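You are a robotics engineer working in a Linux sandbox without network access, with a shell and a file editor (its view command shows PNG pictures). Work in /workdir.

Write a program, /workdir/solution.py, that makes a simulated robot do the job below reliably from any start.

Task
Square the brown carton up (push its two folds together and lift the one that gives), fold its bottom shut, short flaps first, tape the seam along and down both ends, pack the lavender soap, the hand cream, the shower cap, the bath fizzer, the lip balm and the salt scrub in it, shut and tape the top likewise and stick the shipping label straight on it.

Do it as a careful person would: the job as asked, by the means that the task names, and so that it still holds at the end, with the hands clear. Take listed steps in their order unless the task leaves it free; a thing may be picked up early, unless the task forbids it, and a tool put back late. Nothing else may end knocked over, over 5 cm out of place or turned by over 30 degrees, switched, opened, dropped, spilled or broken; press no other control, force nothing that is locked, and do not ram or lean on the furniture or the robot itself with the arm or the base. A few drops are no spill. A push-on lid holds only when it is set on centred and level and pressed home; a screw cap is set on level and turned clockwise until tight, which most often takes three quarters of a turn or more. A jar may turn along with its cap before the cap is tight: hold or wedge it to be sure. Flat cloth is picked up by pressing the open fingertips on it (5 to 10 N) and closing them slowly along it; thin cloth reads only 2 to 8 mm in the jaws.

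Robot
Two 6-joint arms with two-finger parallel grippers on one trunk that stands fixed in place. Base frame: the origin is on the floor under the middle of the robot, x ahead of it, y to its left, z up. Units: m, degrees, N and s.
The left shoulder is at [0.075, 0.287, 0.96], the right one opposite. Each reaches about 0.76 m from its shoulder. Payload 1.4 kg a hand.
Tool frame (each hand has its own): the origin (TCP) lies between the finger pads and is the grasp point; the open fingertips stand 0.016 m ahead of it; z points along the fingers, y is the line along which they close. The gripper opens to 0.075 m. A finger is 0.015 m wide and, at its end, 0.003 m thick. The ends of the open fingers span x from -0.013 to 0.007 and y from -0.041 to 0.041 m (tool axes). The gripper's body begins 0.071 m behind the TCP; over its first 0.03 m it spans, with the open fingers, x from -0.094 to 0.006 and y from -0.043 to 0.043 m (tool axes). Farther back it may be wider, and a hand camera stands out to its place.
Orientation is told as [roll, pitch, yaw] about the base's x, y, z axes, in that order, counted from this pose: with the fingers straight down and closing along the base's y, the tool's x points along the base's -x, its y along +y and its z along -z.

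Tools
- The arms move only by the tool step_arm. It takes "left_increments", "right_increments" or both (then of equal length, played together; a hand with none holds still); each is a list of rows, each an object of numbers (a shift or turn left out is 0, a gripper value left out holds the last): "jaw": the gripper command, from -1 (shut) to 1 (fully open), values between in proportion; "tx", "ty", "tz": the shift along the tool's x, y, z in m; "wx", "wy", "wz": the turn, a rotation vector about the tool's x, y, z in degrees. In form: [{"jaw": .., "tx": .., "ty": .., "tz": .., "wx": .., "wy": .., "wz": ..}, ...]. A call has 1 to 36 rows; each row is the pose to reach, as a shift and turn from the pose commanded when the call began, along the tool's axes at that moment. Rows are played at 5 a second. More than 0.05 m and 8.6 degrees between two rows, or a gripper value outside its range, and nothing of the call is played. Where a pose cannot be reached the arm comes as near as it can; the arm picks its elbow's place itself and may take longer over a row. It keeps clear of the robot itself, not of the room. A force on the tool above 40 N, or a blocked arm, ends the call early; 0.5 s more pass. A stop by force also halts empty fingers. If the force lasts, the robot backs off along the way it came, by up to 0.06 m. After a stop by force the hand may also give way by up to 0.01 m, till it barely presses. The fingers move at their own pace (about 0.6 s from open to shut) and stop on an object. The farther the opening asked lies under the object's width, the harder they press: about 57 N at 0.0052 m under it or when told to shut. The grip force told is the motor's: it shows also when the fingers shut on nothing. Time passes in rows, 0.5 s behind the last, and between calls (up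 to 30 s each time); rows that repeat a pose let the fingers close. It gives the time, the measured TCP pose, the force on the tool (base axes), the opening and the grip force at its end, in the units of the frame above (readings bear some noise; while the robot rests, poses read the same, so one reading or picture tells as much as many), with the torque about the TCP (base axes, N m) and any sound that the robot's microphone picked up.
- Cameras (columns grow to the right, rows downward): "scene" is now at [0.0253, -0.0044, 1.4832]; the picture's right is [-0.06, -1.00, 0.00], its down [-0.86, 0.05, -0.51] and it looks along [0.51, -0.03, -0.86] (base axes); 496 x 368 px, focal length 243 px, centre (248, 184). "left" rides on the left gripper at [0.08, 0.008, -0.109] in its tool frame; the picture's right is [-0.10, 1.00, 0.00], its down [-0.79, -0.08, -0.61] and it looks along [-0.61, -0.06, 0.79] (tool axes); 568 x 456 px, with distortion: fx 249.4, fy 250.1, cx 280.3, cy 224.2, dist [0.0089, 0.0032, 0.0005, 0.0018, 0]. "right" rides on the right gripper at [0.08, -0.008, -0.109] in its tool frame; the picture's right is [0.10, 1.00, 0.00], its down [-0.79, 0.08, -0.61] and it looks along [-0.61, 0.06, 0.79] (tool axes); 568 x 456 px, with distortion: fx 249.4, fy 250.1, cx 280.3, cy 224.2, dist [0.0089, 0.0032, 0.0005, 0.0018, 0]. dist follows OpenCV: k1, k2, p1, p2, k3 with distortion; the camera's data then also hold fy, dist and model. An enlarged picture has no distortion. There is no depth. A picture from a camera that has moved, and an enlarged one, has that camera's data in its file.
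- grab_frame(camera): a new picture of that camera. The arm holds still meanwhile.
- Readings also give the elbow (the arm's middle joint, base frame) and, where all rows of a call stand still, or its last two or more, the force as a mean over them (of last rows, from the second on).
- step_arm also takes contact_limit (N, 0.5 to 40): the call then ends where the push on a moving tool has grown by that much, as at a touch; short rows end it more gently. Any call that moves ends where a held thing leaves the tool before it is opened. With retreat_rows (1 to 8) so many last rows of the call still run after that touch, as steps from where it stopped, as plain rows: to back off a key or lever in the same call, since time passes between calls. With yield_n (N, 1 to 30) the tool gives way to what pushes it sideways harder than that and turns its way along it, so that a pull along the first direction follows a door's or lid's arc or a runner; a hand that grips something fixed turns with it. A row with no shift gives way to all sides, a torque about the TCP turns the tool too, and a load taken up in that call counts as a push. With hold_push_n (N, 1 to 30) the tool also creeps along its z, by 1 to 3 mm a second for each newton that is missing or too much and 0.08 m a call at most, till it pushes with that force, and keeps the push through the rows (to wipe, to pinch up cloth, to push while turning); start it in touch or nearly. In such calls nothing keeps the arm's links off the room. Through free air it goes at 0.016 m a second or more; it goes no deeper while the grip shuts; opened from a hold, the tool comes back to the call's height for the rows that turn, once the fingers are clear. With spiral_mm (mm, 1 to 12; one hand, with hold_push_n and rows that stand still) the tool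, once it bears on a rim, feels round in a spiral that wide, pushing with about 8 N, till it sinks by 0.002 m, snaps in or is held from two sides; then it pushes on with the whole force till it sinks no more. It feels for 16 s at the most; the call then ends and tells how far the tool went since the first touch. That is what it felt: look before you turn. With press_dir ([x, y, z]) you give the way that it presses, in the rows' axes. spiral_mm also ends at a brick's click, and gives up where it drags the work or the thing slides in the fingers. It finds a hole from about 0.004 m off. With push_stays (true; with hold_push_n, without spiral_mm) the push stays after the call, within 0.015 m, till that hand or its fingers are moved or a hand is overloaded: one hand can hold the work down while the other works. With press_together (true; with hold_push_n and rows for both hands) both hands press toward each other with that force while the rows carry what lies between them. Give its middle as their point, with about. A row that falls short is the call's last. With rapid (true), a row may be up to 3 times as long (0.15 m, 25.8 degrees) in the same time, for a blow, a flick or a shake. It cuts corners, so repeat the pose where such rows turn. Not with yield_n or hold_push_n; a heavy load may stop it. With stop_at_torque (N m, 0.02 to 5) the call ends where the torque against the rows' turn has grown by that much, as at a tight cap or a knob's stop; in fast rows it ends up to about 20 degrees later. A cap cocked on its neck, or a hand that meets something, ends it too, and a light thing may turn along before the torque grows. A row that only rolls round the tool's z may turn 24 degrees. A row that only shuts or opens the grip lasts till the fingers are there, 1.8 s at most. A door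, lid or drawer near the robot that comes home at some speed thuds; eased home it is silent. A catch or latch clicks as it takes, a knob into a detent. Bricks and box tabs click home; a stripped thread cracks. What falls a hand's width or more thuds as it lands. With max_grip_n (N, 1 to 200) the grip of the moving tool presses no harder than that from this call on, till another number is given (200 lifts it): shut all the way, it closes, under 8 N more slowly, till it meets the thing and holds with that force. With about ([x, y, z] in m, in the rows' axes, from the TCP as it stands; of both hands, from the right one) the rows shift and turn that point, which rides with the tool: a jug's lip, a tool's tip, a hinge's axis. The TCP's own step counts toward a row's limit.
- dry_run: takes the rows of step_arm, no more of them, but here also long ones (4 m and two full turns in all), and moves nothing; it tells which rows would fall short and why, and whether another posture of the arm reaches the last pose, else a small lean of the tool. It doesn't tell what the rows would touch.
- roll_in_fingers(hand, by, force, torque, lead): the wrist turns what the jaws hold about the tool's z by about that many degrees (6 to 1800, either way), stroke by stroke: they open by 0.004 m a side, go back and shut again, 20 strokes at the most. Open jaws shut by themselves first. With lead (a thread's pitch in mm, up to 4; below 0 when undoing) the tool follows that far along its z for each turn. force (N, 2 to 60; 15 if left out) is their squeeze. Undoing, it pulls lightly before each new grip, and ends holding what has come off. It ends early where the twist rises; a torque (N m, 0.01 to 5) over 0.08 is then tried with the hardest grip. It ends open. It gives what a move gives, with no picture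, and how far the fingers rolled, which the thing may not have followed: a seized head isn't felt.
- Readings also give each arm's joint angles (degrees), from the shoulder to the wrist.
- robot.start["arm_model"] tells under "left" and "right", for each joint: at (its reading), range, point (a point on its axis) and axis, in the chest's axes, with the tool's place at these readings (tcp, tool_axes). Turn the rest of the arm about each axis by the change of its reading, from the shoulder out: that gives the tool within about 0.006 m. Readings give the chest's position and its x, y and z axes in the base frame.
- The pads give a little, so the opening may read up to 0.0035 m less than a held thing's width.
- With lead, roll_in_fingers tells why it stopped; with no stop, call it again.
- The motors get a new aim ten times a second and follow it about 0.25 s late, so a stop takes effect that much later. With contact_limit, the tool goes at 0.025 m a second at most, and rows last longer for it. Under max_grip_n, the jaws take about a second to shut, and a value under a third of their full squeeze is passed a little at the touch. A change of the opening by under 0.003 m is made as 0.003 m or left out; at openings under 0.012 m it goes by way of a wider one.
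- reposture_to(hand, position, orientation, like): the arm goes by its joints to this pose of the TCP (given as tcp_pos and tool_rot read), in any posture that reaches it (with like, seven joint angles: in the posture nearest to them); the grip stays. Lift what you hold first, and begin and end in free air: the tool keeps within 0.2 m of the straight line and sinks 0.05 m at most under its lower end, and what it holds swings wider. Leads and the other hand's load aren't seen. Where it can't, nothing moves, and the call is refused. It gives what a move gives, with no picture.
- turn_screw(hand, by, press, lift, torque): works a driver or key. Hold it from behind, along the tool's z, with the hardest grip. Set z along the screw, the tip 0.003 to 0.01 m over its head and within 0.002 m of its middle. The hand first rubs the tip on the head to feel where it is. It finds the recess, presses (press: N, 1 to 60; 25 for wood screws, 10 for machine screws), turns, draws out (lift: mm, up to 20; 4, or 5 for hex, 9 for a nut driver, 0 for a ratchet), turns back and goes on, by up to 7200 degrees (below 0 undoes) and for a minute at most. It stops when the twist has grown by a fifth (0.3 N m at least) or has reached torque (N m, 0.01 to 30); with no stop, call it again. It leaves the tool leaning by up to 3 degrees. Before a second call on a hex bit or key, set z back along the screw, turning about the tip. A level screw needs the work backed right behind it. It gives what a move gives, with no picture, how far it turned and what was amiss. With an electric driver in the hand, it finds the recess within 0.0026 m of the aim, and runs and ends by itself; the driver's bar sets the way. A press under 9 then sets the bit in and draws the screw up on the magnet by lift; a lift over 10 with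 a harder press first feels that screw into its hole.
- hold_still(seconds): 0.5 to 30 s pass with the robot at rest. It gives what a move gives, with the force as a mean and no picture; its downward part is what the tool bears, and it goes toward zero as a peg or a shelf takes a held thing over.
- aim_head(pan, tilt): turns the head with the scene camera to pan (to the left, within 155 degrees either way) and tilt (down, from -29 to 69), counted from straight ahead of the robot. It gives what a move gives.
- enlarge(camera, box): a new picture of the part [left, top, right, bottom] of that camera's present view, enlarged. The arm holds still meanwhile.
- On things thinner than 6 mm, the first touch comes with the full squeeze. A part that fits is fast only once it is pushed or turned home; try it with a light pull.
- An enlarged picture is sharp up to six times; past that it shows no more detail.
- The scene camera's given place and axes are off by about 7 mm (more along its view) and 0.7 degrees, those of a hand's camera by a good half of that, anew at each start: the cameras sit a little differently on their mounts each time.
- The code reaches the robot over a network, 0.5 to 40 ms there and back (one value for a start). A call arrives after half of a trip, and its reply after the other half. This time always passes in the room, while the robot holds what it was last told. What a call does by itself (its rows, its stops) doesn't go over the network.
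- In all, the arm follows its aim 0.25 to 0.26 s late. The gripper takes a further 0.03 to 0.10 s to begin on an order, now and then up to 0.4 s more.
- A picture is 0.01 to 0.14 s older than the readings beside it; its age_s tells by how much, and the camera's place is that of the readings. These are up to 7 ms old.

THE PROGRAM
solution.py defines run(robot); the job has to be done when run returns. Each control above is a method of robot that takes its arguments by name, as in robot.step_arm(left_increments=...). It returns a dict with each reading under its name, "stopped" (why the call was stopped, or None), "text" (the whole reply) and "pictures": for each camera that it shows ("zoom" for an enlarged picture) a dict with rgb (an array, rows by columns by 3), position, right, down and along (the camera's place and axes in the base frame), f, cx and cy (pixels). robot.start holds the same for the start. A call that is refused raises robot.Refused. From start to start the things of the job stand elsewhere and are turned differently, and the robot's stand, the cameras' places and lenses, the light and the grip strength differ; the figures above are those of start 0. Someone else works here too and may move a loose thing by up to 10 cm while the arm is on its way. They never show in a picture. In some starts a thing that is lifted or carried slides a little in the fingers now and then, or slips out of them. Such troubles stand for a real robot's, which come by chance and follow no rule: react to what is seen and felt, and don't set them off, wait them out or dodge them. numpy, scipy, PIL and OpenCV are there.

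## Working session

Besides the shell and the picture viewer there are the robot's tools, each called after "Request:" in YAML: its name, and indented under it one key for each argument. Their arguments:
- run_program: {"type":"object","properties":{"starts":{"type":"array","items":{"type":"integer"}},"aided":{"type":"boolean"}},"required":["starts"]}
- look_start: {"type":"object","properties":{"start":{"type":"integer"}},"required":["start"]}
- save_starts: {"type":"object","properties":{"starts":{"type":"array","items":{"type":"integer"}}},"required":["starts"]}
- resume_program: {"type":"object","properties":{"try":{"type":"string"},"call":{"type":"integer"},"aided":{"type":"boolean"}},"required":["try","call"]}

Start 0 reads:
t: 0.0
left_tcp_pos: [0.2581, 0.0897, 1.0126]
left_tool_rot: [-0.2, -0.1, -0.3]
left_force: [-0.2, 0.3, 0.3]
left_wrist_torque: [-0.01, -0.03, 0.01]
left_width: 0.075
left_finger_force: 0.1
left_joint angles: [41.0, 10.9, 0.0, 85.1, 83.8, 90.0, 40.7]
left_elbow: [0.113, 0.254, 1.2189]
right_tcp_pos: [0.2553, -0.4709, 1.0039]
right_tool_rot: [-0.6, 0.0, -0.2]
right_force: [0.2, 1.0, -1.2]
right_wrist_torque: [0.0, -0.01, 0.01]
right_width: 0.075
right_finger_force: 0.1
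right_joint angles: [-35.2, 4.7, 0.0, 94.3, 80.7, 90.5, -35.0]
right_elbow: [0.0938, -0.3241, 1.2229]
chest position: [-0.0002, -0.0, 0.9601]
chest axes: [[1.0, -0.0002, 0.0], [0.0002, 1.0, 0.0], [0.0, 0.0, 1.0]]
head pan, tilt: [-3.5, 59.4]
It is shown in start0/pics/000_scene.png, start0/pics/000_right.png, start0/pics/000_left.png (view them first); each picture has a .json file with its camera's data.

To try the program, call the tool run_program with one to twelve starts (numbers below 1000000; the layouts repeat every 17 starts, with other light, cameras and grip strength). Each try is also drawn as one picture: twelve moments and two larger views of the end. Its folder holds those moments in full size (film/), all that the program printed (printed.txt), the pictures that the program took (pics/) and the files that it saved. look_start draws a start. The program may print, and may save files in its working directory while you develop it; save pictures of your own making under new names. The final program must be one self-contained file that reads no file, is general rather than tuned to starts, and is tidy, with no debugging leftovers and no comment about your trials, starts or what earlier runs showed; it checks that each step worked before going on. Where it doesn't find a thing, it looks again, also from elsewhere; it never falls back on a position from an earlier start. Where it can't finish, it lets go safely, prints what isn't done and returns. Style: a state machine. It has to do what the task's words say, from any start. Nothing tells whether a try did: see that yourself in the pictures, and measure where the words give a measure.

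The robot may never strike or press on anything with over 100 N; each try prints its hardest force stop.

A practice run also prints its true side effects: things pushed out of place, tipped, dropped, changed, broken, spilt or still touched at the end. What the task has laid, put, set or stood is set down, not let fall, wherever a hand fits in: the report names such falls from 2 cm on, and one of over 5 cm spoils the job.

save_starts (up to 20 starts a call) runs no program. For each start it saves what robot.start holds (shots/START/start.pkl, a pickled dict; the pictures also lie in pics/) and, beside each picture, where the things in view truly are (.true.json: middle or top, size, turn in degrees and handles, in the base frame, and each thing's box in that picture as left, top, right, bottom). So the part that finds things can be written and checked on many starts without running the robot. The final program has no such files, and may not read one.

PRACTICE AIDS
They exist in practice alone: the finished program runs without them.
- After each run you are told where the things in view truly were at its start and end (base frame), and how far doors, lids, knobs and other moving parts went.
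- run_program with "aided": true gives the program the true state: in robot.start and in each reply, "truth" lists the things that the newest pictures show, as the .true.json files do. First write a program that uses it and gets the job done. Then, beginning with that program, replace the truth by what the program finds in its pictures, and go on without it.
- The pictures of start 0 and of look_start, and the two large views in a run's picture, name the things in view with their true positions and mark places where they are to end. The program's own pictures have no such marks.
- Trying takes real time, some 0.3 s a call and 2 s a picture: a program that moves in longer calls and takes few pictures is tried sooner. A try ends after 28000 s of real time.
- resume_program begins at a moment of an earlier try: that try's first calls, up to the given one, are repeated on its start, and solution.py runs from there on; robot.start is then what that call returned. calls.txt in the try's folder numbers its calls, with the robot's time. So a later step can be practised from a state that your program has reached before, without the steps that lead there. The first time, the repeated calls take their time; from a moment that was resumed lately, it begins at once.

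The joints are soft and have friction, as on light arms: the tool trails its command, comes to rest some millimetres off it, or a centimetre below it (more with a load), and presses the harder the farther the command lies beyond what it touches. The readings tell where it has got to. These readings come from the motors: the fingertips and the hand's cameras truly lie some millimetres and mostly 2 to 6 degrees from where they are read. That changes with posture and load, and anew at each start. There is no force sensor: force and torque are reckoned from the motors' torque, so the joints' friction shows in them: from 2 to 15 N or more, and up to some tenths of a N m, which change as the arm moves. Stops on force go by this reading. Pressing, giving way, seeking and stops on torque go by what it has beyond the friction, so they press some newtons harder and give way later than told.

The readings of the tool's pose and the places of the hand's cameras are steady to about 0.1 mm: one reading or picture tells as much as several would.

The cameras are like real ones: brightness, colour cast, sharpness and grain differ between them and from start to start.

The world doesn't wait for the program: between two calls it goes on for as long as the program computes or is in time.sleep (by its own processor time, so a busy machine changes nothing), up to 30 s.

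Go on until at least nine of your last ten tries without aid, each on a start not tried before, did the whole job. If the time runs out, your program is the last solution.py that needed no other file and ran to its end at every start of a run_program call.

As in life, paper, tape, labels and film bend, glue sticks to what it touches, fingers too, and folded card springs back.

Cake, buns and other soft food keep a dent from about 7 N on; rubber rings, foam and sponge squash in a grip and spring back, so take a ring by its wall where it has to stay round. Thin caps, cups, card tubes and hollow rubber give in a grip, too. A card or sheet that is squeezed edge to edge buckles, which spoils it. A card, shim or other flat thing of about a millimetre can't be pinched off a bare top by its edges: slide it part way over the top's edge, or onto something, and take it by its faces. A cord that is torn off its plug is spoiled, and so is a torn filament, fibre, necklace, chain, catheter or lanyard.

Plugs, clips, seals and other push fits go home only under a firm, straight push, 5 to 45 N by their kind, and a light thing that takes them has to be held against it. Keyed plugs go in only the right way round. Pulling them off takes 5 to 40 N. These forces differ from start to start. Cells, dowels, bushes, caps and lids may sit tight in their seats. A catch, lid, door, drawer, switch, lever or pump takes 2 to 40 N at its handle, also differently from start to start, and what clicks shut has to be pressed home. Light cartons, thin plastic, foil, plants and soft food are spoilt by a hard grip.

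```bash
cd /workdir; ls -laR . | head -50; cat start0/pics/*.json; nproc; free -g; python3 -c "import cv2, numpy, scipy; print(cv2.__version__, numpy.__version__, scipy.__version__)"
```

```text
.:
total 16
drwxr-xr-x  4 agent agent 4096 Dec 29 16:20 .
drwxr-xr-x 22 root  root  4096 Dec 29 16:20 ..
drwxr-xr-x  2 agent agent 4096 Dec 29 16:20 pics
drwxr-xr-x  3 agent agent 4096 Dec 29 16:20 start0

./pics:
total 8
drwxr-xr-x 2 agent agent 4096 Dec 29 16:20 .
drwxr-xr-x 4 agent agent 4096 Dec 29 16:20 ..

./start0:
total 12
drwxr-xr-x 3 agent agent 4096 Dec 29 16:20 .
drwxr-xr-x 4 agent agent 4096 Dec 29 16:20 ..
drwxr-xr-x 2 agent agent 4096 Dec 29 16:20 pics

./start0/pics:
total 1020
drwxr-xr-x 2 agent agent   4096 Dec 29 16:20 .
drwxr-xr-x 3 agent agent   4096 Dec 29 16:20 ..
-rw-r--r-- 1 agent agent    277 Jan  1  1970 000_left.json
-rw-r--r-- 1 agent agent 368737 Jan  1  1970 000_left.png
-rw-r--r-- 1 agent agent    274 Jan  1  1970 000_right.json
-rw-r--r-- 1 agent agent 345167 Jan  1  1970 000_right.png
-rw-r--r-- 1 agent agent    200 Jan  1  1970 000_scene.json
-rw-r--r-- 1 agent agent 301944 Jan  1  1970 000_scene.png
{"position": [0.1773, 0.0982, 1.1217], "right": [0.1034, 0.9947, -0.0004], "down": [0.7853, -0.0814, 0.6138], "along": [0.6104, -0.0638, -0.7895], "f": 249.4, "cx": 280.3, "cy": 224.2, "fy": 250.1, "dist": [0.0089, 0.0032, 0.0005, 0.0018, 0], "model": "radial", "age_s": 0.051}{"position": [0.1749, -0.4774, 1.1128], "right": [-0.0936, 0.9955, -0.008], "down": [0.7874, 0.0789, 0.6114], "along": [0.6094, 0.051, -0.7913], "f": 249.4, "cx": 280.3, "cy": 224.2, "fy": 250.1, "dist": [0.0089, 0.0032, 0.0005, 0.0018, 0], "model": "radial", "age_s": 0.04}{"position": [0.0253, -0.0044, 1.4832], "right": [-0.0614, -0.9981, 0.0], "down": [-0.8595, 0.0528, -0.5084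], "along": [0.5075, -0.0312, -0.8611], "f": 242.7, "cx": 248.0, "cy": 184.0, "age_s": 0.034}2
               total        used        free      shared  buff/cache   available
Mem:               3           0           3           0           0           3
Swap:              0           0           0
4.12.0 2.3.5 1.16.1
```

View /workdir/start0/pics/000_scene.png

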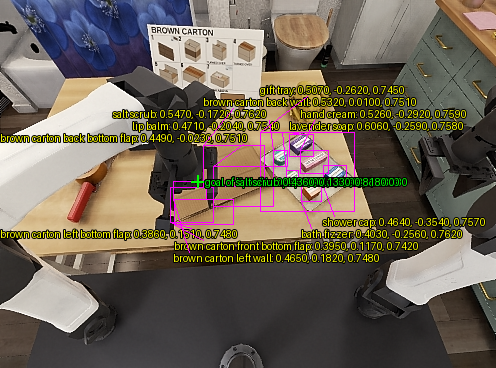

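View /workdir/start0/pics/000_left.png

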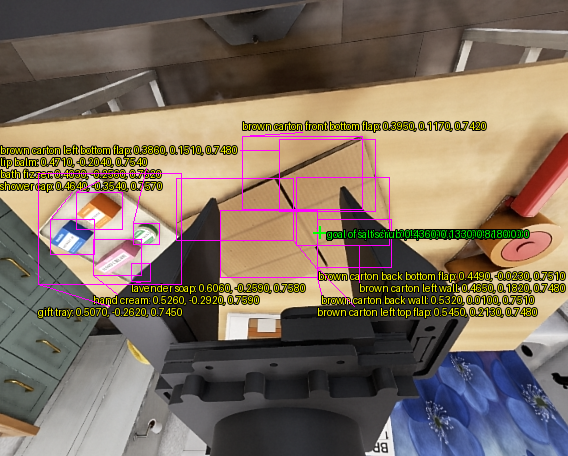

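View /workdir/start0/pics/000_right.png

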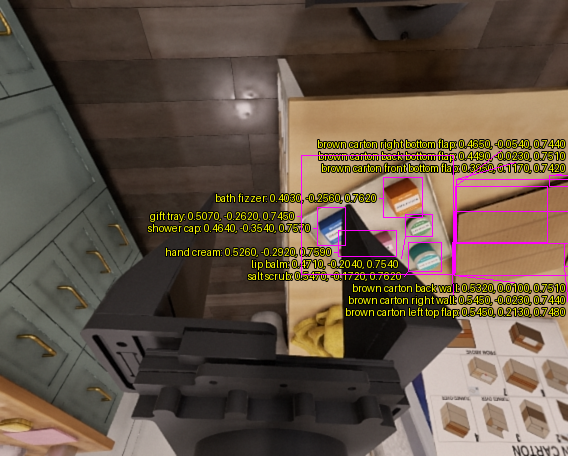

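Request:
save_starts:
  starts: [0,1,2,3,4,5,6,7,8,9,10,11,12,13,14,15,16]

```text
shots/0: start.pkl, pics/000_scene.true.json, pics/000_right.true.json, pics/000_left.true.json
shots/1: start.pkl, pics/000_scene.true.json, pics/000_right.true.json, pics/000_left.true.json
shots/2: start.pkl, pics/000_scene.true.json, pics/000_right.true.json, pics/000_left.true.json
shots/3: start.pkl, pics/000_scene.true.json, pics/000_right.true.json, pics/000_left.true.json
shots/4: start.pkl, pics/000_scene.true.json, pics/000_right.true.json, pics/000_left.true.json
shots/5: start.pkl, pics/000_scene.true.json, pics/000_right.true.json, pics/000_left.true.json
shots/6: start.pkl, pics/000_scene.true.json, pics/000_right.true.json, pics/000_left.true.json
shots/7: start.pkl, pics/000_scene.true.json, pics/000_right.true.json, pics/000_left.true.json
shots/8: start.pkl, pics/000_scene.true.json, pics/000_right.true.json, pics/000_left.true.json
shots/9: start.pkl, pics/000_scene.true.json, pics/000_right.true.json, pics/000_left.true.json
shots/10: start.pkl, pics/000_scene.true.json, pics/000_right.true.json, pics/000_left.true.json
shots/11: start.pkl, pics/000_scene.true.json, pics/000_right.true.json, pics/000_left.true.json
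shots/12: start.pkl, pics/000_scene.true.json, pics/000_right.true.json, pics/000_left.true.json
shots/13: start.pkl, pics/000_scene.true.json, pics/000_right.true.json, pics/000_left.true.json
shots/14: start.pkl, pics/000_scene.true.json, pics/000_right.true.json, pics/000_left.true.json
shots/15: start.pkl, pics/000_scene.true.json, pics/000_right.true.json, pics/000_left.true.json
shots/16: start.pkl, pics/000_scene.true.json, pics/000_right.true.json, pics/000_left.true.json
```

Request:
look_start:
  start: 1

```text
t: 0.0
left_tcp_pos: [0.2672, 0.0557, 0.957]
left_tool_rot: [-0.5, 0.1, -0.3]
left_force: [-0.1, 1.1, 0.8]
left_wrist_torque: [0.03, -0.04, 0.02]
left_width: 0.0749
left_finger_force: 0.0
left_joint angles: [44.1, 17.0, 0.0, 90.2, 72.5, 89.6, 43.8]
left_elbow: [0.13, 0.2321, 1.212]
right_tcp_pos: [0.3491, -0.184, 0.957]
right_tool_rot: [0.3, -0.1, 0.3]
right_force: [0.0, -0.3, -0.8]
right_wrist_torque: [0.01, 0.0, -0.02]
right_width: 0.0749
right_finger_force: 0.1
right_joint angles: [19.1, 17.7, 0.0, 89.3, 72.8, 89.7, 18.8]
right_elbow: [0.155, -0.2671, 1.2121]
chest position: [0.0001, 0.0001, 0.96]
chest axes: [[1.0, -0.0002, 0.0], [0.0002, 1.0, 0.0], [0.0, 0.0, 1.0]]
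head pan, tilt: [-1.4, 57.0]
pictures: runs/002_start1/pics/000_scene.png, runs/002_start1/pics/000_right.png, runs/002_start1/pics/000_left.png
```

```bash
cd /workdir; ls -R shots/0 runs; cat shots/0/pics/000_scene.true.json; echo; cat shots/0/pics/000_left.true.json; python3 -c "
import pickle
d=pickle.load(open('shots/0/start.pkl','rb'))
for k,v in d.items():
    if k=='pictures':
        for c,p in v.items(): print(c,{a:(b if a!='rgb' else b.shape) for a,b in p.items()})
    else: print(k,':',v)
"
```

```text
runs:
002_start1

runs/002_start1:
pics

runs/002_start1/pics:
000_left.json
000_left.png
000_right.json
000_right.png
000_scene.json
000_scene.png

shots/0:
pics
start.pkl

shots/0/pics:
000_left.json
000_left.png
000_left.true.json
000_right.json
000_right.png
000_right.true.json
000_scene.json
000_scene.png
000_scene.true.json
{"time_s": 0.0, "things": [{"name": "lavender soap", "centre": [0.606, -0.259, 0.758], "size": [0.075, 0.048, 0.028], "yaw": 125.0, "tilt": 0, "foot_top_z": [0.744, 0.772], "box": [289, 134, 313, 156]}, {"name": "brown carton inside", "top": [0.436, 0.133, 0.818], "size": [0.208, 0.138], "yaw": -69.0}, {"name": "hand cream", "centre": [0.526, -0.292, 0.759], "size": [0.1, 0.032, 0.03], "yaw": 119.0, "tilt": 0, "foot_top_z": [0.744, 0.774], "box": [300, 150, 328, 173]}, {"name": "shower cap", "centre": [0.464, -0.354, 0.757], "size": [0.06, 0.045, 0.026], "yaw": 125.0, "tilt": 0, "foot_top_z": [0.744, 0.77], "box": [323, 165, 346, 186]}, {"name": "bath fizzer", "centre": [0.403, -0.256, 0.762], "size": [0.042, 0.042, 0.036], "yaw": 119.0, "tilt": 0, "foot_top_z": [0.744, 0.78], "box": [301, 181, 321, 201]}, {"name": "lip balm", "centre": [0.471, -0.204, 0.754], "size": [0.04, 0.04, 0.02], "yaw": 122.0, "tilt": 0, "foot_top_z": [0.744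, 0.764], "box": [286, 170, 298, 182]}, {"name": "salt scrub", "centre": [0.547, -0.172, 0.762], "size": [0.048, 0.048, 0.036], "yaw": 122.0, "tilt": 0, "foot_top_z": [0.744, 0.78], "box": [273, 150, 287, 166]}, {"name": "brown carton left bottom flap", "centre": [0.386, 0.151, 0.748], "handles": [[0.367, 0.118, 0.749]], "moves": "turns", "axis": [0.36, -0.93, 0.03], "pivot": [0.422, 0.165, 0.748], "now": 0.0, "shut_open": [90.0, 0.0], "box": [170, 187, 213, 222]}, {"name": "brown carton front bottom flap", "centre": [0.395, 0.117, 0.742], "handles": [[0.354, 0.14, 0.742]], "moves": "turns", "axis": [-0.36, 0.93, 0.0], "pivot": [0.431, 0.131, 0.742], "now": 0.0, "shut_open": [90.0, 0.0], "box": [174, 199, 233, 224]}, {"name": "brown carton back bottom flap", "centre": [0.449, -0.023, 0.751], "handles": [[0.434, -0.067, 0.751]], "moves": "turns", "axis": [0.36, -0.93, 0.0], "pivot": [0.485, -0.009, 0.751], "now": 0.0, "shut_open": [90.0, 0.0], "box": [213, 166, 273, 206]}, {"name": "brown carton left wall", "centre": [0.465, 0.182, 0.748], "moves": "turns", "axis": [-0.93, -0.36, 0.0], "pivot": [0.492, 0.112, 0.749], "now": 2.0, "shut_open": [90.0, 0.0], "box": [173, 181, 206, 199]}, {"name": "brown carton right bottom flap", "centre": [0.465, -0.054, 0.744], "handles": [[0.429, -0.042, 0.744]], "moves": "turns", "axis": [-0.36, 0.93, -0.03], "pivot": [0.501, -0.04, 0.744], "now": -0.0, "shut_open": [90.0, 0.0]}, {"name": "brown carton back wall", "centre": [0.532, 0.01, 0.751], "moves": "turns", "axis": [-0.93, -0.36, 0.0], "pivot": [0.572, -0.093, 0.749], "now": 178.0, "shut_open": [90.0, 0.0], "box": [203, 145, 264, 186]}, {"name": "brown carton right wall", "centre": [0.545, -0.023, 0.744], "moves": "turns", "axis": [-0.93, -0.36, 0.0], "pivot": [0.518, 0.047, 0.743],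 "now": 2.0, "shut_open": [90.0, 0.0]}, {"name": "brown carton left top flap", "centre": [0.545, 0.213, 0.748], "handles": [[0.572, 0.223, 0.748]], "moves": "turns", "axis": [-0.36, 0.93, -0.03], "pivot": [0.509, 0.199, 0.748], "now": 0.0, "shut_open": [90.0, 0.0]}, {"name": "gift tray", "centre": [0.507, -0.262, 0.745], "size": [0.22, 0.27, 0.011], "yaw": 122.0, "tilt": 0, "foot_top_z": [0.74, 0.751], "box": [260, 132, 354, 211]}]}
{"time_s": 0.0, "things": [{"name": "lavender soap", "centre": [0.606, -0.259, 0.758], "size": [0.075, 0.048, 0.028], "yaw": 125.0, "tilt": 0, "foot_top_z": [0.744, 0.772], "box": [131, 263, 150, 281]}, {"name": "brown carton inside", "top": [0.436, 0.133, 0.818], "size": [0.208, 0.138], "yaw": -69.0}, {"name": "hand cream", "centre": [0.526, -0.292, 0.759], "size": [0.1, 0.032, 0.03], "yaw": 119.0, "tilt": 0, "foot_top_z": [0.744, 0.774], "box": [93, 239, 141, 275]}, {"name": "shower cap", "centre": [0.464, -0.354, 0.757], "size": [0.06, 0.045, 0.026], "yaw": 125.0, "tilt": 0, "foot_top_z": [0.744, 0.77], "box": [50, 219, 94, 254]}, {"name": "bath fizzer", "centre": [0.403, -0.256, 0.762], "size": [0.042, 0.042, 0.036], "yaw": 119.0, "tilt": 0, "foot_top_z": [0.744, 0.78], "box": [76, 192, 122, 229]}, {"name": "lip balm", "centre": [0.471, -0.204, 0.754], "size": [0.04, 0.04, 0.02], "yaw": 122.0, "tilt": 0, "foot_top_z": [0.744, 0.764], "box": [133, 223, 159, 244]}, {"name": "salt scrub", "centre": [0.547, -0.172, 0.762], "size": [0.048, 0.048, 0.036], "yaw": 122.0, "tilt": 0, "foot_top_z": [0.744, 0.78]}, {"name": "brown carton left bottom flap", "centre": [0.386, 0.151, 0.748], "handles": [[0.367, 0.118, 0.749]], "moves": "turns", "axis": [0.36, -0.93, 0.03], "pivot": [0.422, 0.165, 0.748], "now": 0.0, "shut_open": [90.0, 0.0], "box": [279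, 139, 375, 211]}, {"name": "brown carton front bottom flap", "centre": [0.395, 0.117, 0.742], "handles": [[0.354, 0.14, 0.742]], "moves": "turns", "axis": [-0.36, 0.93, 0.0], "pivot": [0.431, 0.131, 0.742], "now": 0.0, "shut_open": [90.0, 0.0], "box": [242, 136, 362, 209]}, {"name": "brown carton back bottom flap", "centre": [0.449, -0.023, 0.751], "handles": [[0.434, -0.067, 0.751]], "moves": "turns", "axis": [0.36, -0.93, 0.0], "pivot": [0.485, -0.009, 0.751], "now": 0.0, "shut_open": [90.0, 0.0], "box": [176, 178, 293, 240]}, {"name": "brown carton left wall", "centre": [0.465, 0.182, 0.748], "moves": "turns", "axis": [-0.93, -0.36, 0.0], "pivot": [0.492, 0.112, 0.749], "now": 2.0, "shut_open": [90.0, 0.0], "box": [296, 177, 389, 245]}, {"name": "brown carton right bottom flap", "centre": [0.465, -0.054, 0.744], "handles": [[0.429, -0.042, 0.744]], "moves": "turns", "axis": [-0.36, 0.93, -0.03], "pivot": [0.501, -0.04, 0.744], "now": -0.0, "shut_open": [90.0, 0.0]}, {"name": "brown carton back wall", "centre": [0.532, 0.01, 0.751], "moves": "turns", "axis": [-0.93, -0.36, 0.0], "pivot": [0.572, -0.093, 0.749], "now": 178.0, "shut_open": [90.0, 0.0], "box": [220, 210, 317, 277]}, {"name": "brown carton right wall", "centre": [0.545, -0.023, 0.744], "moves": "turns", "axis": [-0.93, -0.36, 0.0], "pivot": [0.518, 0.047, 0.743], "now": 2.0, "shut_open": [90.0, 0.0]}, {"name": "brown carton left top flap", "centre": [0.545, 0.213, 0.748], "handles": [[0.572, 0.223, 0.748]], "moves": "turns", "axis": [-0.36, 0.93, -0.03], "pivot": [0.509, 0.199, 0.748], "now": 0.0, "shut_open": [90.0, 0.0], "box": [317, 219, 391, 267]}, {"name": "gift tray", "centre": [0.507, -0.262, 0.745], "size": [0.22, 0.27, 0.011], "yaw": 122.0, "tilt": 0, "foot_top_z": [0.74, 0.751], "box": [38, 173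, 181, 284]}]}stopped : None
text : t: 0.0
left_tcp_pos: [0.2581, 0.0897, 1.0126]
left_tool_rot: [-0.2, -0.1, -0.3]
left_force: [-0.2, 0.3, 0.3]
left_wrist_torque: [-0.01, -0.03, 0.01]
left_width: 0.075
left_finger_force: 0.1
left_joint angles: [41.0, 10.9, 0.0, 85.1, 83.8, 90.0, 40.7]
left_elbow: [0.113, 0.254, 1.2189]
right_tcp_pos: [0.2553, -0.4709, 1.0039]
right_tool_rot: [-0.6, 0.0, -0.2]
right_force: [0.2, 1.0, -1.2]
right_wrist_torque: [0.0, -0.01, 0.01]
right_width: 0.075
right_finger_force: 0.1
right_joint angles: [-35.2, 4.7, 0.0, 94.3, 80.7, 90.5, -35.0]
right_elbow: [0.0938, -0.3241, 1.2229]
chest position: [-0.0002, -0.0, 0.9601]
chest axes: [[1.0, -0.0002, 0.0], [0.0002, 1.0, 0.0], [0.0, 0.0, 1.0]]
head pan, tilt: [-3.5, 59.4]
t : 0.0
left_tcp_pos : [0.2581, 0.0897, 1.0126]
left_tool_rot : [-0.2, -0.1, -0.3]
left_force : [-0.2, 0.3, 0.3]
left_wrist_torque : [-0.01, -0.03, 0.01]
left_width : 0.075
left_finger_force : 0.1
left_joint angles : [41.0, 10.9, 0.0, 85.1, 83.8, 90.0, 40.7]
left_elbow : [0.113, 0.254, 1.2189]
right_tcp_pos : [0.2553, -0.4709, 1.0039]
right_tool_rot : [-0.6, 0.0, -0.2]
right_force : [0.2, 1.0, -1.2]
right_wrist_torque : [0.0, -0.01, 0.01]
right_width : 0.075
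right_finger_force : 0.1
right_joint angles : [-35.2, 4.7, 0.0, 94.3, 80.7, 90.5, -35.0]
right_elbow : [0.0938, -0.3241, 1.2229]
chest position : [-0.0002, -0.0, 0.9601]
chest axes : [[1.0, -0.0002, 0.0], [0.0002, 1.0, 0.0], [0.0, 0.0, 1.0]]
head pan, tilt : [-3.5, 59.4]
scene {'position': array([ 0.0253, -0.0044,  1.4832]), 'right': array([-0.0614, -0.9981,  0.    ]), 'down': array([-0.8595,  0.0528, -0.5084]), 'along': array([ 0.5075, -0.0312, -0.8611]), 'f': 242.7, 'cx': 248.0, 'cy': 184.0, 'age_s': 0.034, 'rgb': (368, 496, 3)}
right {'position': array([ 0.1749, -0.4774,  1.1128]), 'right': array([-0.0936,  0.9955, -0.008 ]), 'down': array([0.7874, 0.0789, 0.6114]), 'along': array([ 0.6094,  0.051 , -0.7913]), 'f': 249.4, 'cx': 280.3, 'cy': 224.2, 'fy': 250.1, 'dist': array([0.0089, 0.0032, 0.0005, 0.0018, 0.    ]), 'model': 'radial', 'age_s': 0.04, 'rgb': (456, 568, 3)}
left {'position': array([0.1773, 0.0982, 1.1217]), 'right': array([ 1.034e-01,  9.947e-01, -4.000e-04]), 'down': array([ 0.7853, -0.0814,  0.6138]), 'along': array([ 0.6104, -0.0638, -0.7895]), 'f': 249.4, 'cx': 280.3, 'cy': 224.2, 'fy': 250.1, 'dist': array([0.0089, 0.0032, 0.0005, 0.0018, 0.    ]), 'model': 'radial', 'age_s': 0.051, 'rgb': (456, 568, 3)}
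arm_model : {'left': {'at': [40.99, 10.94, 0.01, 85.12, 83.75, 89.96, 40.68], 'range': [[-148.0, 173.0], [-88.0, 118.0], [0.0, 0.0], [2.0, 175.0], [-88.0, 88.0], [2.0, 178.0], [-118.0, 118.0]], 'point': [[0.06, 0.3, -0.0409], [0.0751, 0.2869, 0.0], [0.0751, 0.2869, 0.0], [0.1129, 0.254, 0.2592], [0.3016, 0.09, 0.293], [0.3316, 0.064, 0.2191], [0.3019, 0.0898, 0.1837]], 'axis': [[0.0, 0.0, -1.0], [0.6559, 0.7548, 0.0], [0.0, 0.0, 0.0], [0.6559, 0.7548, 0.0], [0.6559, 0.7548, 0.0], [0.7548, -0.6559, 0.0032], [-0.0019, 0.0026, 1.0]], 'slides': [False, False, False, False, False, False, False], 'tcp': [0.2581, 0.0897, 0.0526], 'tool_axes': [[-1.0, 0.0054, -0.002], [0.0054, 1.0, -0.0026], [0.0019, -0.0026, -1.0]]}, 'right': {'at': [-35.24, 4.67, 0.0, 94.35, 80.67, 90.48, -35.04], 'range': [[-148.0, 173.0], [-88.0, 118.0], [0.0, 0.0], [2.0, 175.0], [-88.0, 88.0], [2.0, 178.0], [-118.0, 118.0]], 'point': [[0.06, -0.3, -0.0409], [0.0763, -0.3115, 0.0], [0.0763, -0.3115, 0.0], [0.0939, -0.3239, 0.2631], [0.2992, -0.469, 0.284], [0.3318, -0.492, 0.2102], [0.2995, -0.4696, 0.1747]], 'axis': [[0.0, 0.0, 1.0], [0.577, 0.8167, 0.0], [0.0, 0.0, 0.0], [0.577, 0.8167, 0.0], [0.577, 0.8167, 0.0], [-0.8167, 0.577, -0.0056], [-0.0002, -0.01, -1.0]], 'slides': [False, False, False, False, False, False, False], 'tcp': [0.2555, -0.4707, 0.0437], 'tool_axes': [[-1.0, 0.0035, 0.0001], [0.0035, 0.9999, -0.01], [-0.0002, -0.01, -1.0]]}}
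```

View /workdir/runs/002_start1/pics/000_scene.png

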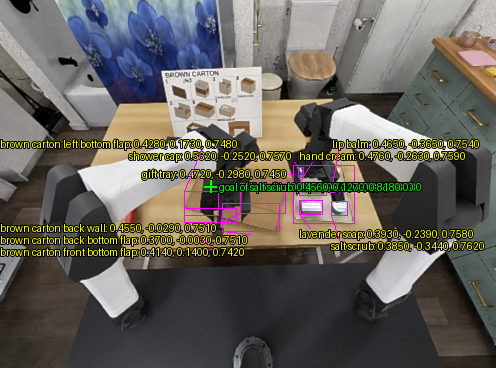

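```bash
cd /workdir; cat > mont.py <<'E'
import sys, cv2, numpy as np
def mont(files, out, cols=3, scale=1.0):
    ims=[cv2.imread(f) for f in files]
    h=max(i.shape[0] for i in ims); w=max(i.shape[1] for i in ims)
    rows=(len(ims)+cols-1)//cols
    M=np.zeros((rows*h,cols*w,3),np.uint8)
    for k,i in enumerate(ims):
        i=i.copy()
        cv2.putText(i,files[k].split('/')[-1][:-4] if 'shots' not in files[k] else files[k].split('/')[1],(4,16),0,0.55,(0,255,255),2)
        M[k//cols*h:k//cols*h+i.shape[0],k%cols*w:k%cols*w+i.shape[1]]=i
    if scale!=1: M=cv2.resize(M,None,fx=scale,fy=scale,interpolation=cv2.INTER_AREA if scale<1 else cv2.INTER_CUBIC)
    cv2.imwrite(out,M)
if __name__=='__main__':
    mont(sys.argv[4:],sys.argv[1],int(sys.argv[2]),float(sys.argv[3]))
E
python3 mont.py pics/m.png 4 1 $(for i in 0 1 2 3 4 5 6 7 8 9 10 11 12 13 14 15; do echo shots/$i/pics/000_scene.png; done)
python3 - <<'E'
import json,glob
names={}
for s in range(17):
    T={}
    for c in ['scene','left','right']:
        for t in json.load(open(f'shots/{s}/pics/000_{c}.true.json'))['things']:
            T[t['name']]=t
    for n in T: names.setdefault(n,[]).append(s)
    ci=T.get('brown carton inside')
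    print(s, ci, [ (n,T[n].get('centre'),T[n].get('yaw')) for n in T if 'tape' in n or 'label' in n or 'tray' in n])
for n in names: print(n,names[n])
E
```

```text
0 {'name': 'brown carton inside', 'top': [0.436, 0.133, 0.818], 'size': [0.208, 0.138], 'yaw': -69.0} [('gift tray', [0.507, -0.262, 0.745], 122.0)]
1 {'name': 'brown carton inside', 'top': [0.456, 0.127, 0.818], 'size': [0.208, 0.138], 'yaw': -107.0} [('shipping label', [0.645, 0.304, 0.815], -96.0), ('gift tray', [0.472, -0.298, 0.745], -96.0)]
2 {'name': 'brown carton inside', 'top': [0.405, 0.276, 0.818], 'size': [0.208, 0.138], 'yaw': -112.0} [('shipping label', [0.593, 0.422, 0.815], -98.0)]
3 {'name': 'brown carton inside', 'top': [0.351, 0.253, 0.818], 'size': [0.208, 0.138], 'yaw': -79.0} [('shipping label', [0.543, 0.332, 0.815], -82.0), ('gift tray', [0.353, -0.213, 0.745], -171.0)]
4 {'name': 'brown carton inside', 'top': [0.338, 0.045, 0.818], 'size': [0.208, 0.138], 'yaw': -84.0} [('shipping label', [0.536, 0.187, 0.815], -80.0), ('gift tray', [0.354, -0.331, 0.745], -90.0)]
5 {'name': 'brown carton inside', 'top': [0.406, 0.161, 0.818], 'size': [0.208, 0.138], 'yaw': -98.0} [('shipping label', [0.637, 0.308, 0.815], -78.0)]
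6 {'name': 'brown carton inside', 'top': [0.407, 0.117, 0.818], 'size': [0.208, 0.138], 'yaw': -112.0} [('shipping label', [0.64, 0.229, 0.815], -69.0), ('gift tray', [0.443, -0.377, 0.745], 22.0)]
7 None [('shipping label', [0.651, 0.266, 0.815], -93.0), ('gift tray', [0.447, -0.268, 0.745], 131.0)]
8 {'name': 'brown carton inside', 'top': [0.355, 0.083, 0.818], 'size': [0.208, 0.138], 'yaw': -68.0} [('shipping label', [0.605, 0.296, 0.815], -93.0), ('gift tray', [0.432, -0.314, 0.745], 87.0)]
9 {'name': 'brown carton inside', 'top': [0.336, 0.148, 0.818], 'size': [0.208, 0.138], 'yaw': -74.0} [('shipping label', [0.543, 0.267, 0.815], -98.0), ('gift tray', [0.367, -0.28, 0.745], -110.0)]
10 {'name': 'brown carton inside', 'top': [0.373, 0.109, 0.818], 'size': [0.208, 0.138], 'yaw': -103.0} [('shipping label', [0.603, 0.25, 0.815], -94.0), ('gift tray', [0.432, -0.309, 0.745], 71.0)]
11 {'name': 'brown carton inside', 'top': [0.382, 0.14, 0.818], 'size': [0.208, 0.138], 'yaw': -79.0} [('shipping label', [0.589, 0.221, 0.815], -99.0), ('gift tray', [0.391, -0.342, 0.745], -4.0)]
12 {'name': 'brown carton inside', 'top': [0.439, 0.195, 0.818], 'size': [0.208, 0.138], 'yaw': -117.0} [('shipping label', [0.64, 0.334, 0.815], -99.0), ('gift tray', [0.41, -0.257, 0.745], -23.0)]
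13 {'name': 'brown carton inside', 'top': [0.386, 0.16, 0.818], 'size': [0.208, 0.138], 'yaw': -85.0} [('shipping label', [0.588, 0.37, 0.815], -93.0)]
14 {'name': 'brown carton inside', 'top': [0.393, 0.274, 0.818], 'size': [0.208, 0.138], 'yaw': -96.0} [('shipping label', [0.636, 0.352, 0.815], -94.0)]
15 {'name': 'brown carton inside', 'top': [0.245, 0.23, 0.818], 'size': [0.208, 0.138], 'yaw': -90.0} [('shipping label', [0.489, 0.355, 0.815], -90.0)]
16 {'name': 'brown carton inside', 'top': [0.413, 0.119, 0.818], 'size': [0.208, 0.138], 'yaw': -63.0} [('shipping label', [0.643, 0.271, 0.815], -85.0), ('gift tray', [0.465, -0.326, 0.745], 37.0)]
lavender soap [0, 1, 2, 3, 4, 5, 6, 7, 8, 9, 10, 11, 12, 13, 14, 15, 16]
brown carton inside [0, 1, 2, 3, 4, 5, 6, 8, 9, 10, 11, 12, 13, 14, 15, 16]
hand cream [0, 1, 2, 3, 4, 5, 6, 7, 8, 9, 10, 11, 12, 13, 14, 15, 16]
shower cap [0, 1, 2, 3, 4, 5, 6, 7, 8, 9, 10, 11, 12, 13, 14, 15, 16]
bath fizzer [0, 1, 2, 3, 4, 5, 6, 7, 8, 9, 10, 11, 12, 13, 14, 15, 16]
lip balm [0, 1, 2, 3, 4, 5, 6, 7, 8, 9, 10, 11, 12, 13, 14, 15, 16]
salt scrub [0, 1, 2, 3, 4, 5, 6, 7, 8, 9, 10, 11, 12, 13, 14, 15, 16]
brown carton left bottom flap [0, 1, 2, 3, 4, 5, 6, 7, 8, 9, 10, 11, 13, 14, 15, 16]
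brown carton front bottom flap [0, 1, 2, 3, 4, 5, 6, 7, 8, 9, 10, 11, 12, 13, 14, 15, 16]
brown carton back bottom flap [0, 1, 2, 3, 4, 5, 6, 7, 8, 9, 10, 11, 12, 13, 14, 16]
brown carton left wall [0, 2, 3, 4, 5, 6, 7, 8, 9, 10, 11, 13, 14, 15, 16]
brown carton right bottom flap [0, 1, 3, 4, 5, 6, 7, 8, 9, 10, 11, 12, 13, 16]
brown carton back wall [0, 1, 2, 3, 4, 5, 6, 7, 8, 9, 10, 11, 12, 13, 14, 16]
brown carton right wall [0, 1, 2, 3, 4, 5, 6, 7, 10, 11, 12, 13, 14, 15]
brown carton left top flap [0, 9, 15, 16]
gift tray [0, 1, 3, 4, 6, 7, 8, 9, 10, 11, 12, 16]
shipping label [1, 2, 3, 4, 5, 6, 7, 8, 9, 10, 11, 12, 13, 14, 15, 16]
brown carton right top flap [1, 12, 14, 15]
brown carton back top flap [2, 5, 7, 12, 14]
brown carton front top flap [2, 13, 15]
brown carton [8, 15]
```

View /workdir/pics/m.png

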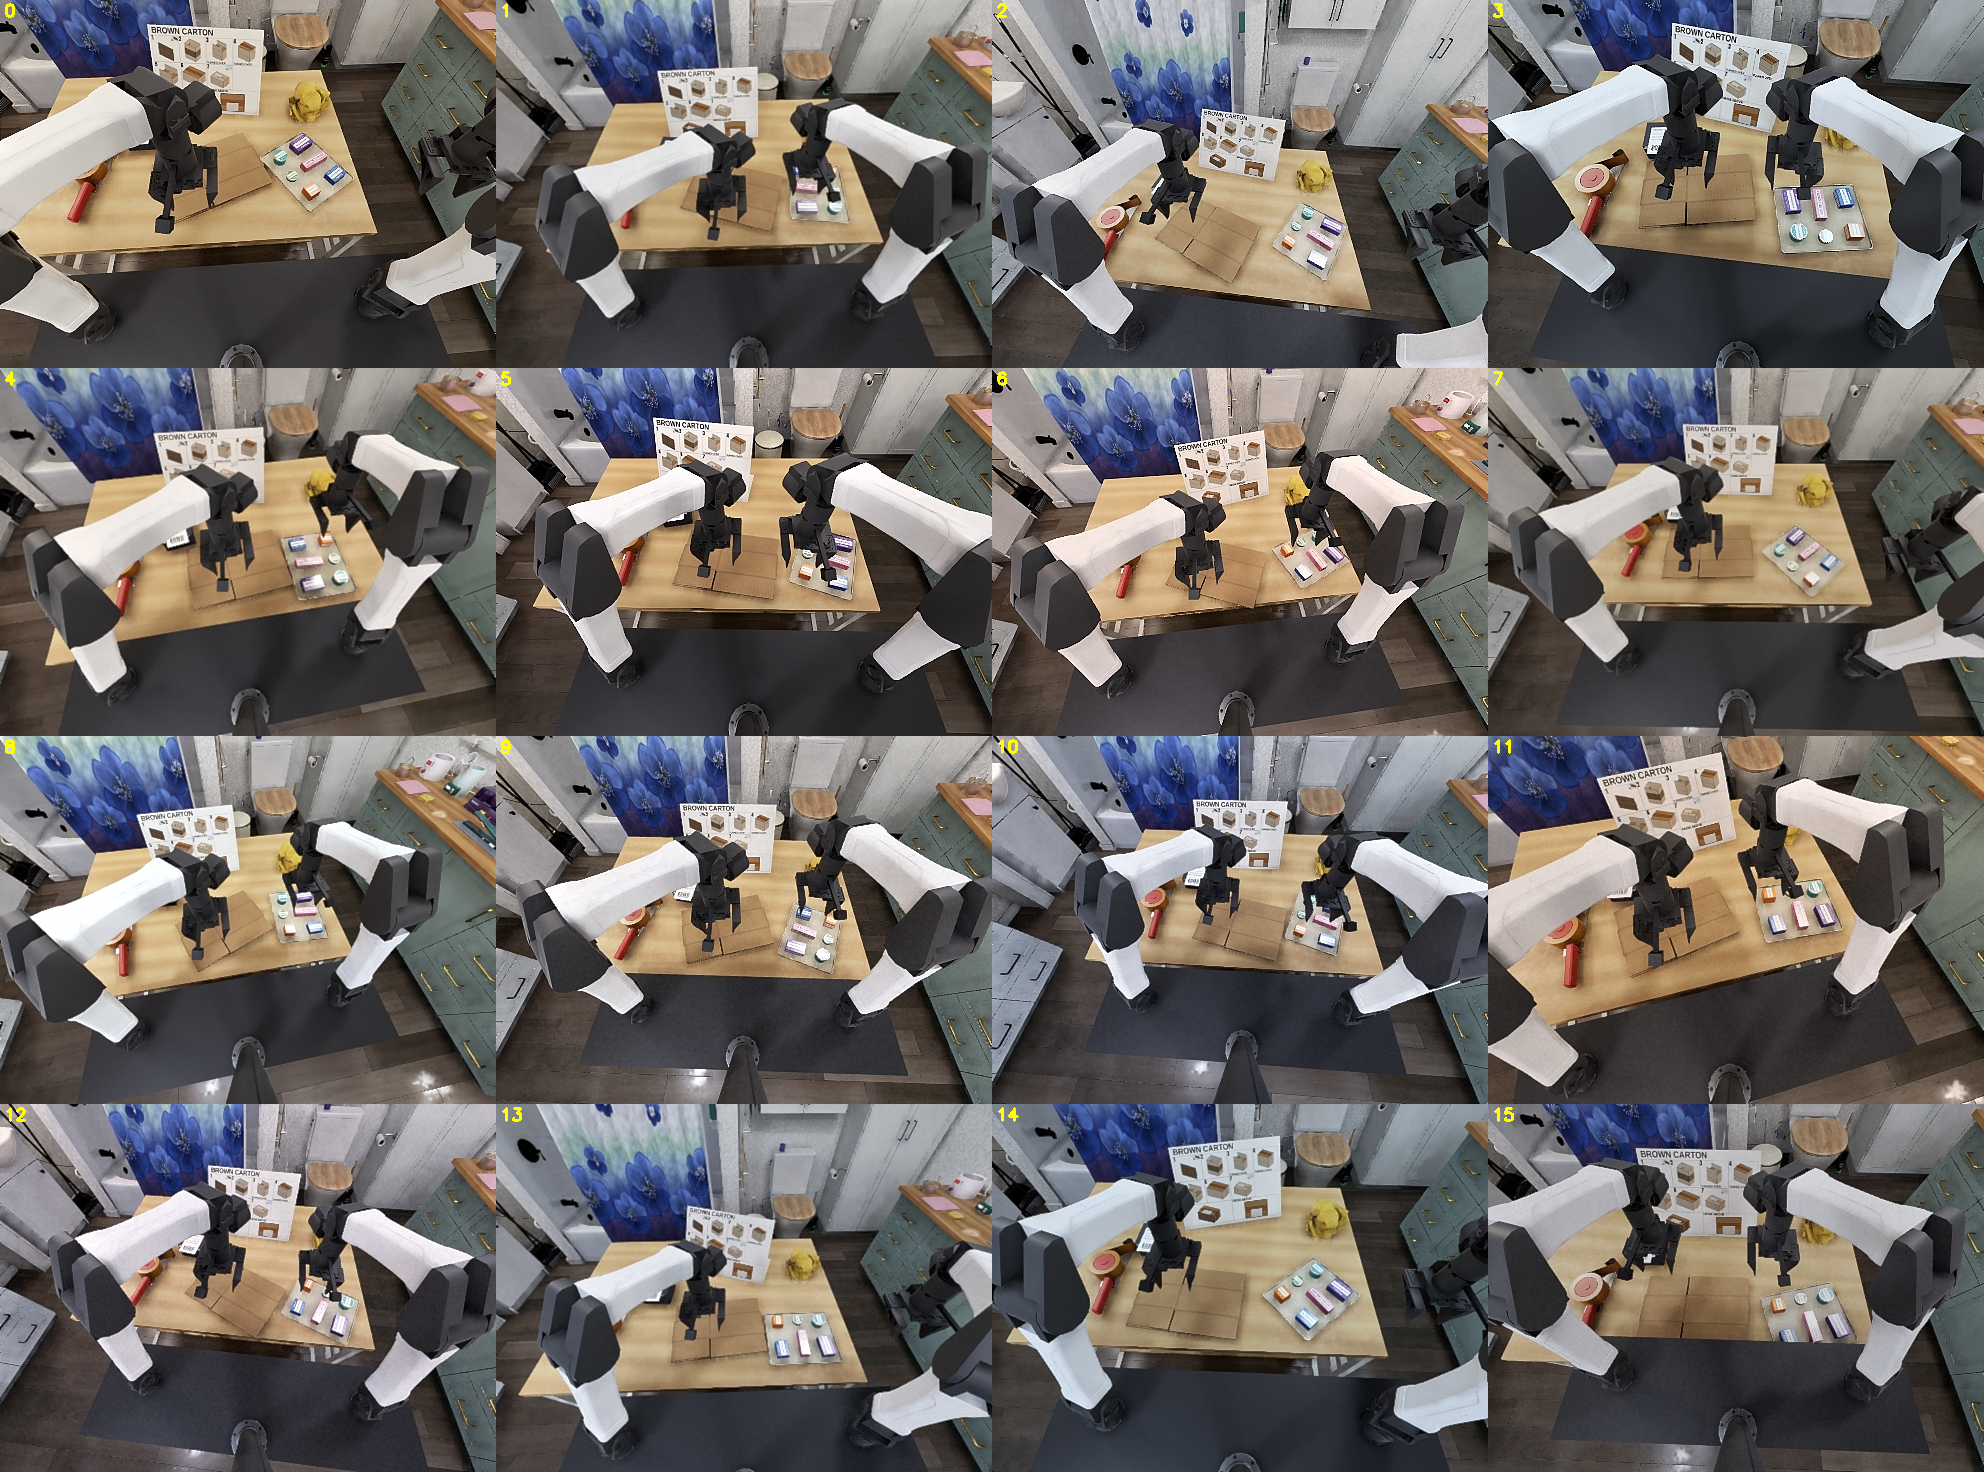

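```bash
cd /workdir; cat > solution.py <<'E'
import numpy as np, cv2, json
from scipy.spatial.transform import Rotation as Rot
R0=np.diag([-1.,1,-1])
def rot(rpy): return Rot.from_euler('xyz',rpy,degrees=True).as_matrix()@R0
def rows(p0,Ra,p1,Rb,n):
    d=Ra.T@(np.array(p1)-p0); w=Rot.from_matrix(Ra.T@Rb).as_rotvec(degrees=True)
    return [dict(tx=d[0]*k/n,ty=d[1]*k/n,tz=d[2]*k/n,wx=w[0]*k/n,wy=w[1]*k/n,wz=w[2]*k/n) for k in range(1,n+1)]
def proj(pic,p):
    d=np.array(p)-pic['position']
    z=d@pic['along']
    return pic['cx']+pic['f']*(d@pic['right'])/z, pic['cy']+pic['f']*(d@pic['down'])/z
def run(robot):
    s=robot.start
    print(json.dumps(s['truth']))
    L=rows(np.array(s['left_tcp_pos']),rot(s['left_tool_rot']),[0.1,0.62,1.0],rot([0,0,60]),20)
    R=rows(np.array(s['right_tcp_pos']),rot(s['right_tool_rot']),[0.1,-0.62,1.0],rot([0,0,-60]),20)
    r=robot.step_arm(left_increments=L,right_increments=R)
    print(r['text']); print(r.keys()); print(r['pictures'].keys())
    r=robot.aim_head(pan=0,tilt=55)
    print(r['text']); print(r['pictures'].keys())
    r=robot.grab_frame(camera='scene')
    print(r['text'])
    for t in r['truth']['things'] if isinstance(r['truth'],dict) else r['truth']: print(t)
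    pic=r['pictures']['scene']
    for p,h in [([0.78,0.05,0.86],75),([0.4,0.5,0.76],55),([0.55,0.33,0.78],35),([0.36,0.15,0.75],75),([0.36,-0.21,0.75],60)]:
        u,v=proj(pic,p)
        r=robot.enlarge(camera='scene',box=[int(max(u-h,0)),int(max(v-h*.75,0)),int(u+h),int(v+h*.75)])
        print(r['text'], {k:(v if k!='rgb' else v.shape) for k,v in r['pictures']['zoom'].items()})
E
```

```text
(no output)
```

Request:
run_program:
  starts: [3]
  aided: true

```text
start 3: the program ran to its end; ended at 6 s after 8 calls; force stops 0; side effects: none; picture: runs/003_start3/film.png
truly, at the start (base frame, m): lavender soap middle [0.388, -0.121, 0.758], turned -168.0 degrees; brown carton inside top [0.351, 0.253, 0.818], turned -79.0 degrees; hand cream middle [0.387, -0.207, 0.759], turned -174.0 degrees; shower cap middle [0.421, -0.288, 0.757], turned -168.0 degrees; bath fizzer middle [0.307, -0.306, 0.762], turned -174.0 degrees; lip balm middle [0.286, -0.224, 0.754], turned -171.0 degrees; salt scrub middle [0.285, -0.141, 0.762], turned -171.0 degrees; shipping label middle [0.543, 0.332, 0.815], turned -82.0 degrees; brown carton back bottom flap middle [0.335, 0.097, 0.751], turned to 0.0 degrees (shut 90.0, open 0.0); gift tray middle [0.353, -0.213, 0.745], turned -171.0 degrees; brown carton right bottom flap middle [0.345, 0.063, 0.744], turned to -0.0 degrees (shut 90.0, open 0.0); brown carton front bottom flap middle [0.307, 0.244, 0.742], turned to 0.0 degrees (shut 90.0, open 0.0); brown carton back wall middle [0.422, 0.113, 0.751], turned to 178.0 degrees (shut 90.0, open 0.0); brown carton left bottom flap middle [0.305, 0.28, 0.748], turned to 0.0 degrees (shut 90.0, open 0.0); brown carton right wall middle [0.429,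 0.079, 0.744], turned to 2.0 degrees (shut 90.0, open 0.0); brown carton left wall middle [0.388, 0.295, 0.748], turned to 2.0 degrees (shut 90.0, open 0.0)
truly, at the end (base frame, m): lavender soap middle [0.388, -0.121, 0.758], turned -168.0 degrees; brown carton inside top [0.351, 0.253, 0.818], turned -79.0 degrees; hand cream middle [0.387, -0.207, 0.759], turned -174.0 degrees; shower cap middle [0.421, -0.288, 0.757], turned -168.0 degrees; bath fizzer middle [0.307, -0.306, 0.762], turned -174.0 degrees; lip balm middle [0.286, -0.224, 0.754], turned -171.0 degrees; salt scrub middle [0.285, -0.141, 0.762], turned -171.0 degrees; shipping label middle [0.543, 0.332, 0.815], turned -82.0 degrees; red tape gun middle [0.348, 0.509, 0.769], turned 3.0 degrees
truly, parts that move: brown carton back bottom flap turns from 90 (shut) to 0 (open) degrees: 0 at the start, 0 to 0 on the way, 0 at the end; brown carton right bottom flap turns from 90 (shut) to 0 (open) degrees: -0 at the start, -0 to -0 on the way, -0 at the end; brown carton front bottom flap turns from 90 (shut) to 0 (open) degrees: 0 at the start, 0 to 0 on the way, 0 at the end; brown carton back wall turns from 90 (shut) to 0 (open) degrees: 178 at the start, 178 to 178 on the way, 178 at the end; brown carton left bottom flap turns from 90 (shut) to 0 (open) degrees: 0 at the start, 0 to 0 on the way, 0 at the end; brown carton right wall turns from 90 (shut) to 0 (open) degrees: 2 at the start, 2 to 2 on the way, 2 at the end; brown carton left wall turns from 90 (shut) to 0 (open) degrees: 2 at the start, 2 to 2 on the way, 2 at the end
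.757], 'size': [0.06, 0.045, 0.026], 'yaw': -168.0, 'tilt': 0, 'foot_top_z': [0.744, 0.77]}
{'name': 'bath fizzer', 'centre': [0.307, -0.306, 0.762], 'size': [0.042, 0.042, 0.036], 'yaw': -174.0, 'tilt': 0, 'foot_top_z': [0.744, 0.78]}
{'name': 'lip balm', 'centre': [0.286, -0.224, 0.754], 'size': [0.04, 0.04, 0.02], 'yaw': -171.0, 'tilt': 0, 'foot_top_z': [0.744, 0.764]}
{'name': 'salt scrub', 'centre': [0.285, -0.141, 0.762], 'size': [0.048, 0.048, 0.036], 'yaw': -171.0, 'tilt': 0, 'foot_top_z': [0.744, 0.78]}
{'name': 'shipping label', 'centre': [0.543, 0.332, 0.815], 'size': [0.076, 0.114, 0.0], 'yaw': -82.0, 'tilt': 0, 'foot_top_z': [0.814, 0.816]}
{'name': 'red tape gun', 'centre': [0.348, 0.509, 0.769], 'size': [0.307, 0.125, 0.058], 'yaw': 3.0, 'tilt': 0, 'foot_top_z': [0.74, 0.798], 'handles': [[0.256, 0.487, 0.769]]}
3.29 times; it has an f, cx and cy of its own {'position': array([3.0700e-02, 1.0000e-04, 1.4888e+00]), 'right': array([ 3.e-04, -1.e+00,  0.e+00]), 'down': array([-8.198e-01, -3.000e-04, -5.726e-01]), 'along': array([ 5.726e-01,  2.000e-04, -8.198e-01]), 'f': 825.9, 'cx': 294.0, 'cy': 407.4, 'age_s': 0.034, 'rgb': (368, 496, 3)}
4.49 times; it has an f, cx and cy of its own {'position': array([3.0700e-02, 1.0000e-04, 1.4888e+00]), 'right': array([ 3.e-04, -1.e+00,  0.e+00]), 'down': array([-8.198e-01, -3.000e-04, -5.727e-01]), 'along': array([ 5.727e-01,  2.000e-04, -8.198e-01]), 'f': 1128.1, 'cx': 948.1, 'cy': 26.9, 'age_s': 0.021, 'rgb': (368, 496, 3)}
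7.08 times; it has an f, cx and cy of its own {'position': array([3.0700e-02, 1.0000e-04, 1.4888e+00]), 'right': array([ 3.e-04, -1.e+00,  0.e+00]), 'down': array([-8.198e-01, -3.000e-04, -5.727e-01]), 'along': array([ 5.727e-01,  2.000e-04, -8.198e-01]), 'f': 1779.0, 'cx': 920.3, 'cy': 226.5, 'age_s': 0.041, 'rgb': (368, 496, 3)}
3.29 times; it has an f, cx and cy of its own {'position': array([3.0700e-02, 1.0000e-04, 1.4888e+00]), 'right': array([ 3.e-04, -1.e+00,  0.e+00]), 'down': array([-8.198e-01, -2.000e-04, -5.727e-01]), 'along': array([ 5.727e-01,  2.000e-04, -8.198e-01]), 'f': 825.9, 'cx': 405.7, 'cy': 26.3, 'age_s': 0.038, 'rgb': (368, 496, 3)}
4.09 times; it has an f, cx and cy of its own {'position': array([3.0700e-02, 1.0000e-04, 1.4888e+00]), 'right': array([ 3.e-04, -1.e+00,  0.e+00]), 'down': array([-8.198e-01, -2.000e-04, -5.727e-01]), 'along': array([ 5.727e-01,  2.000e-04, -8.198e-01]), 'f': 1027.8, 'cx': -21.9, 'cy': -12.3, 'age_s': 0.024, 'rgb': (368, 496, 3)}
```

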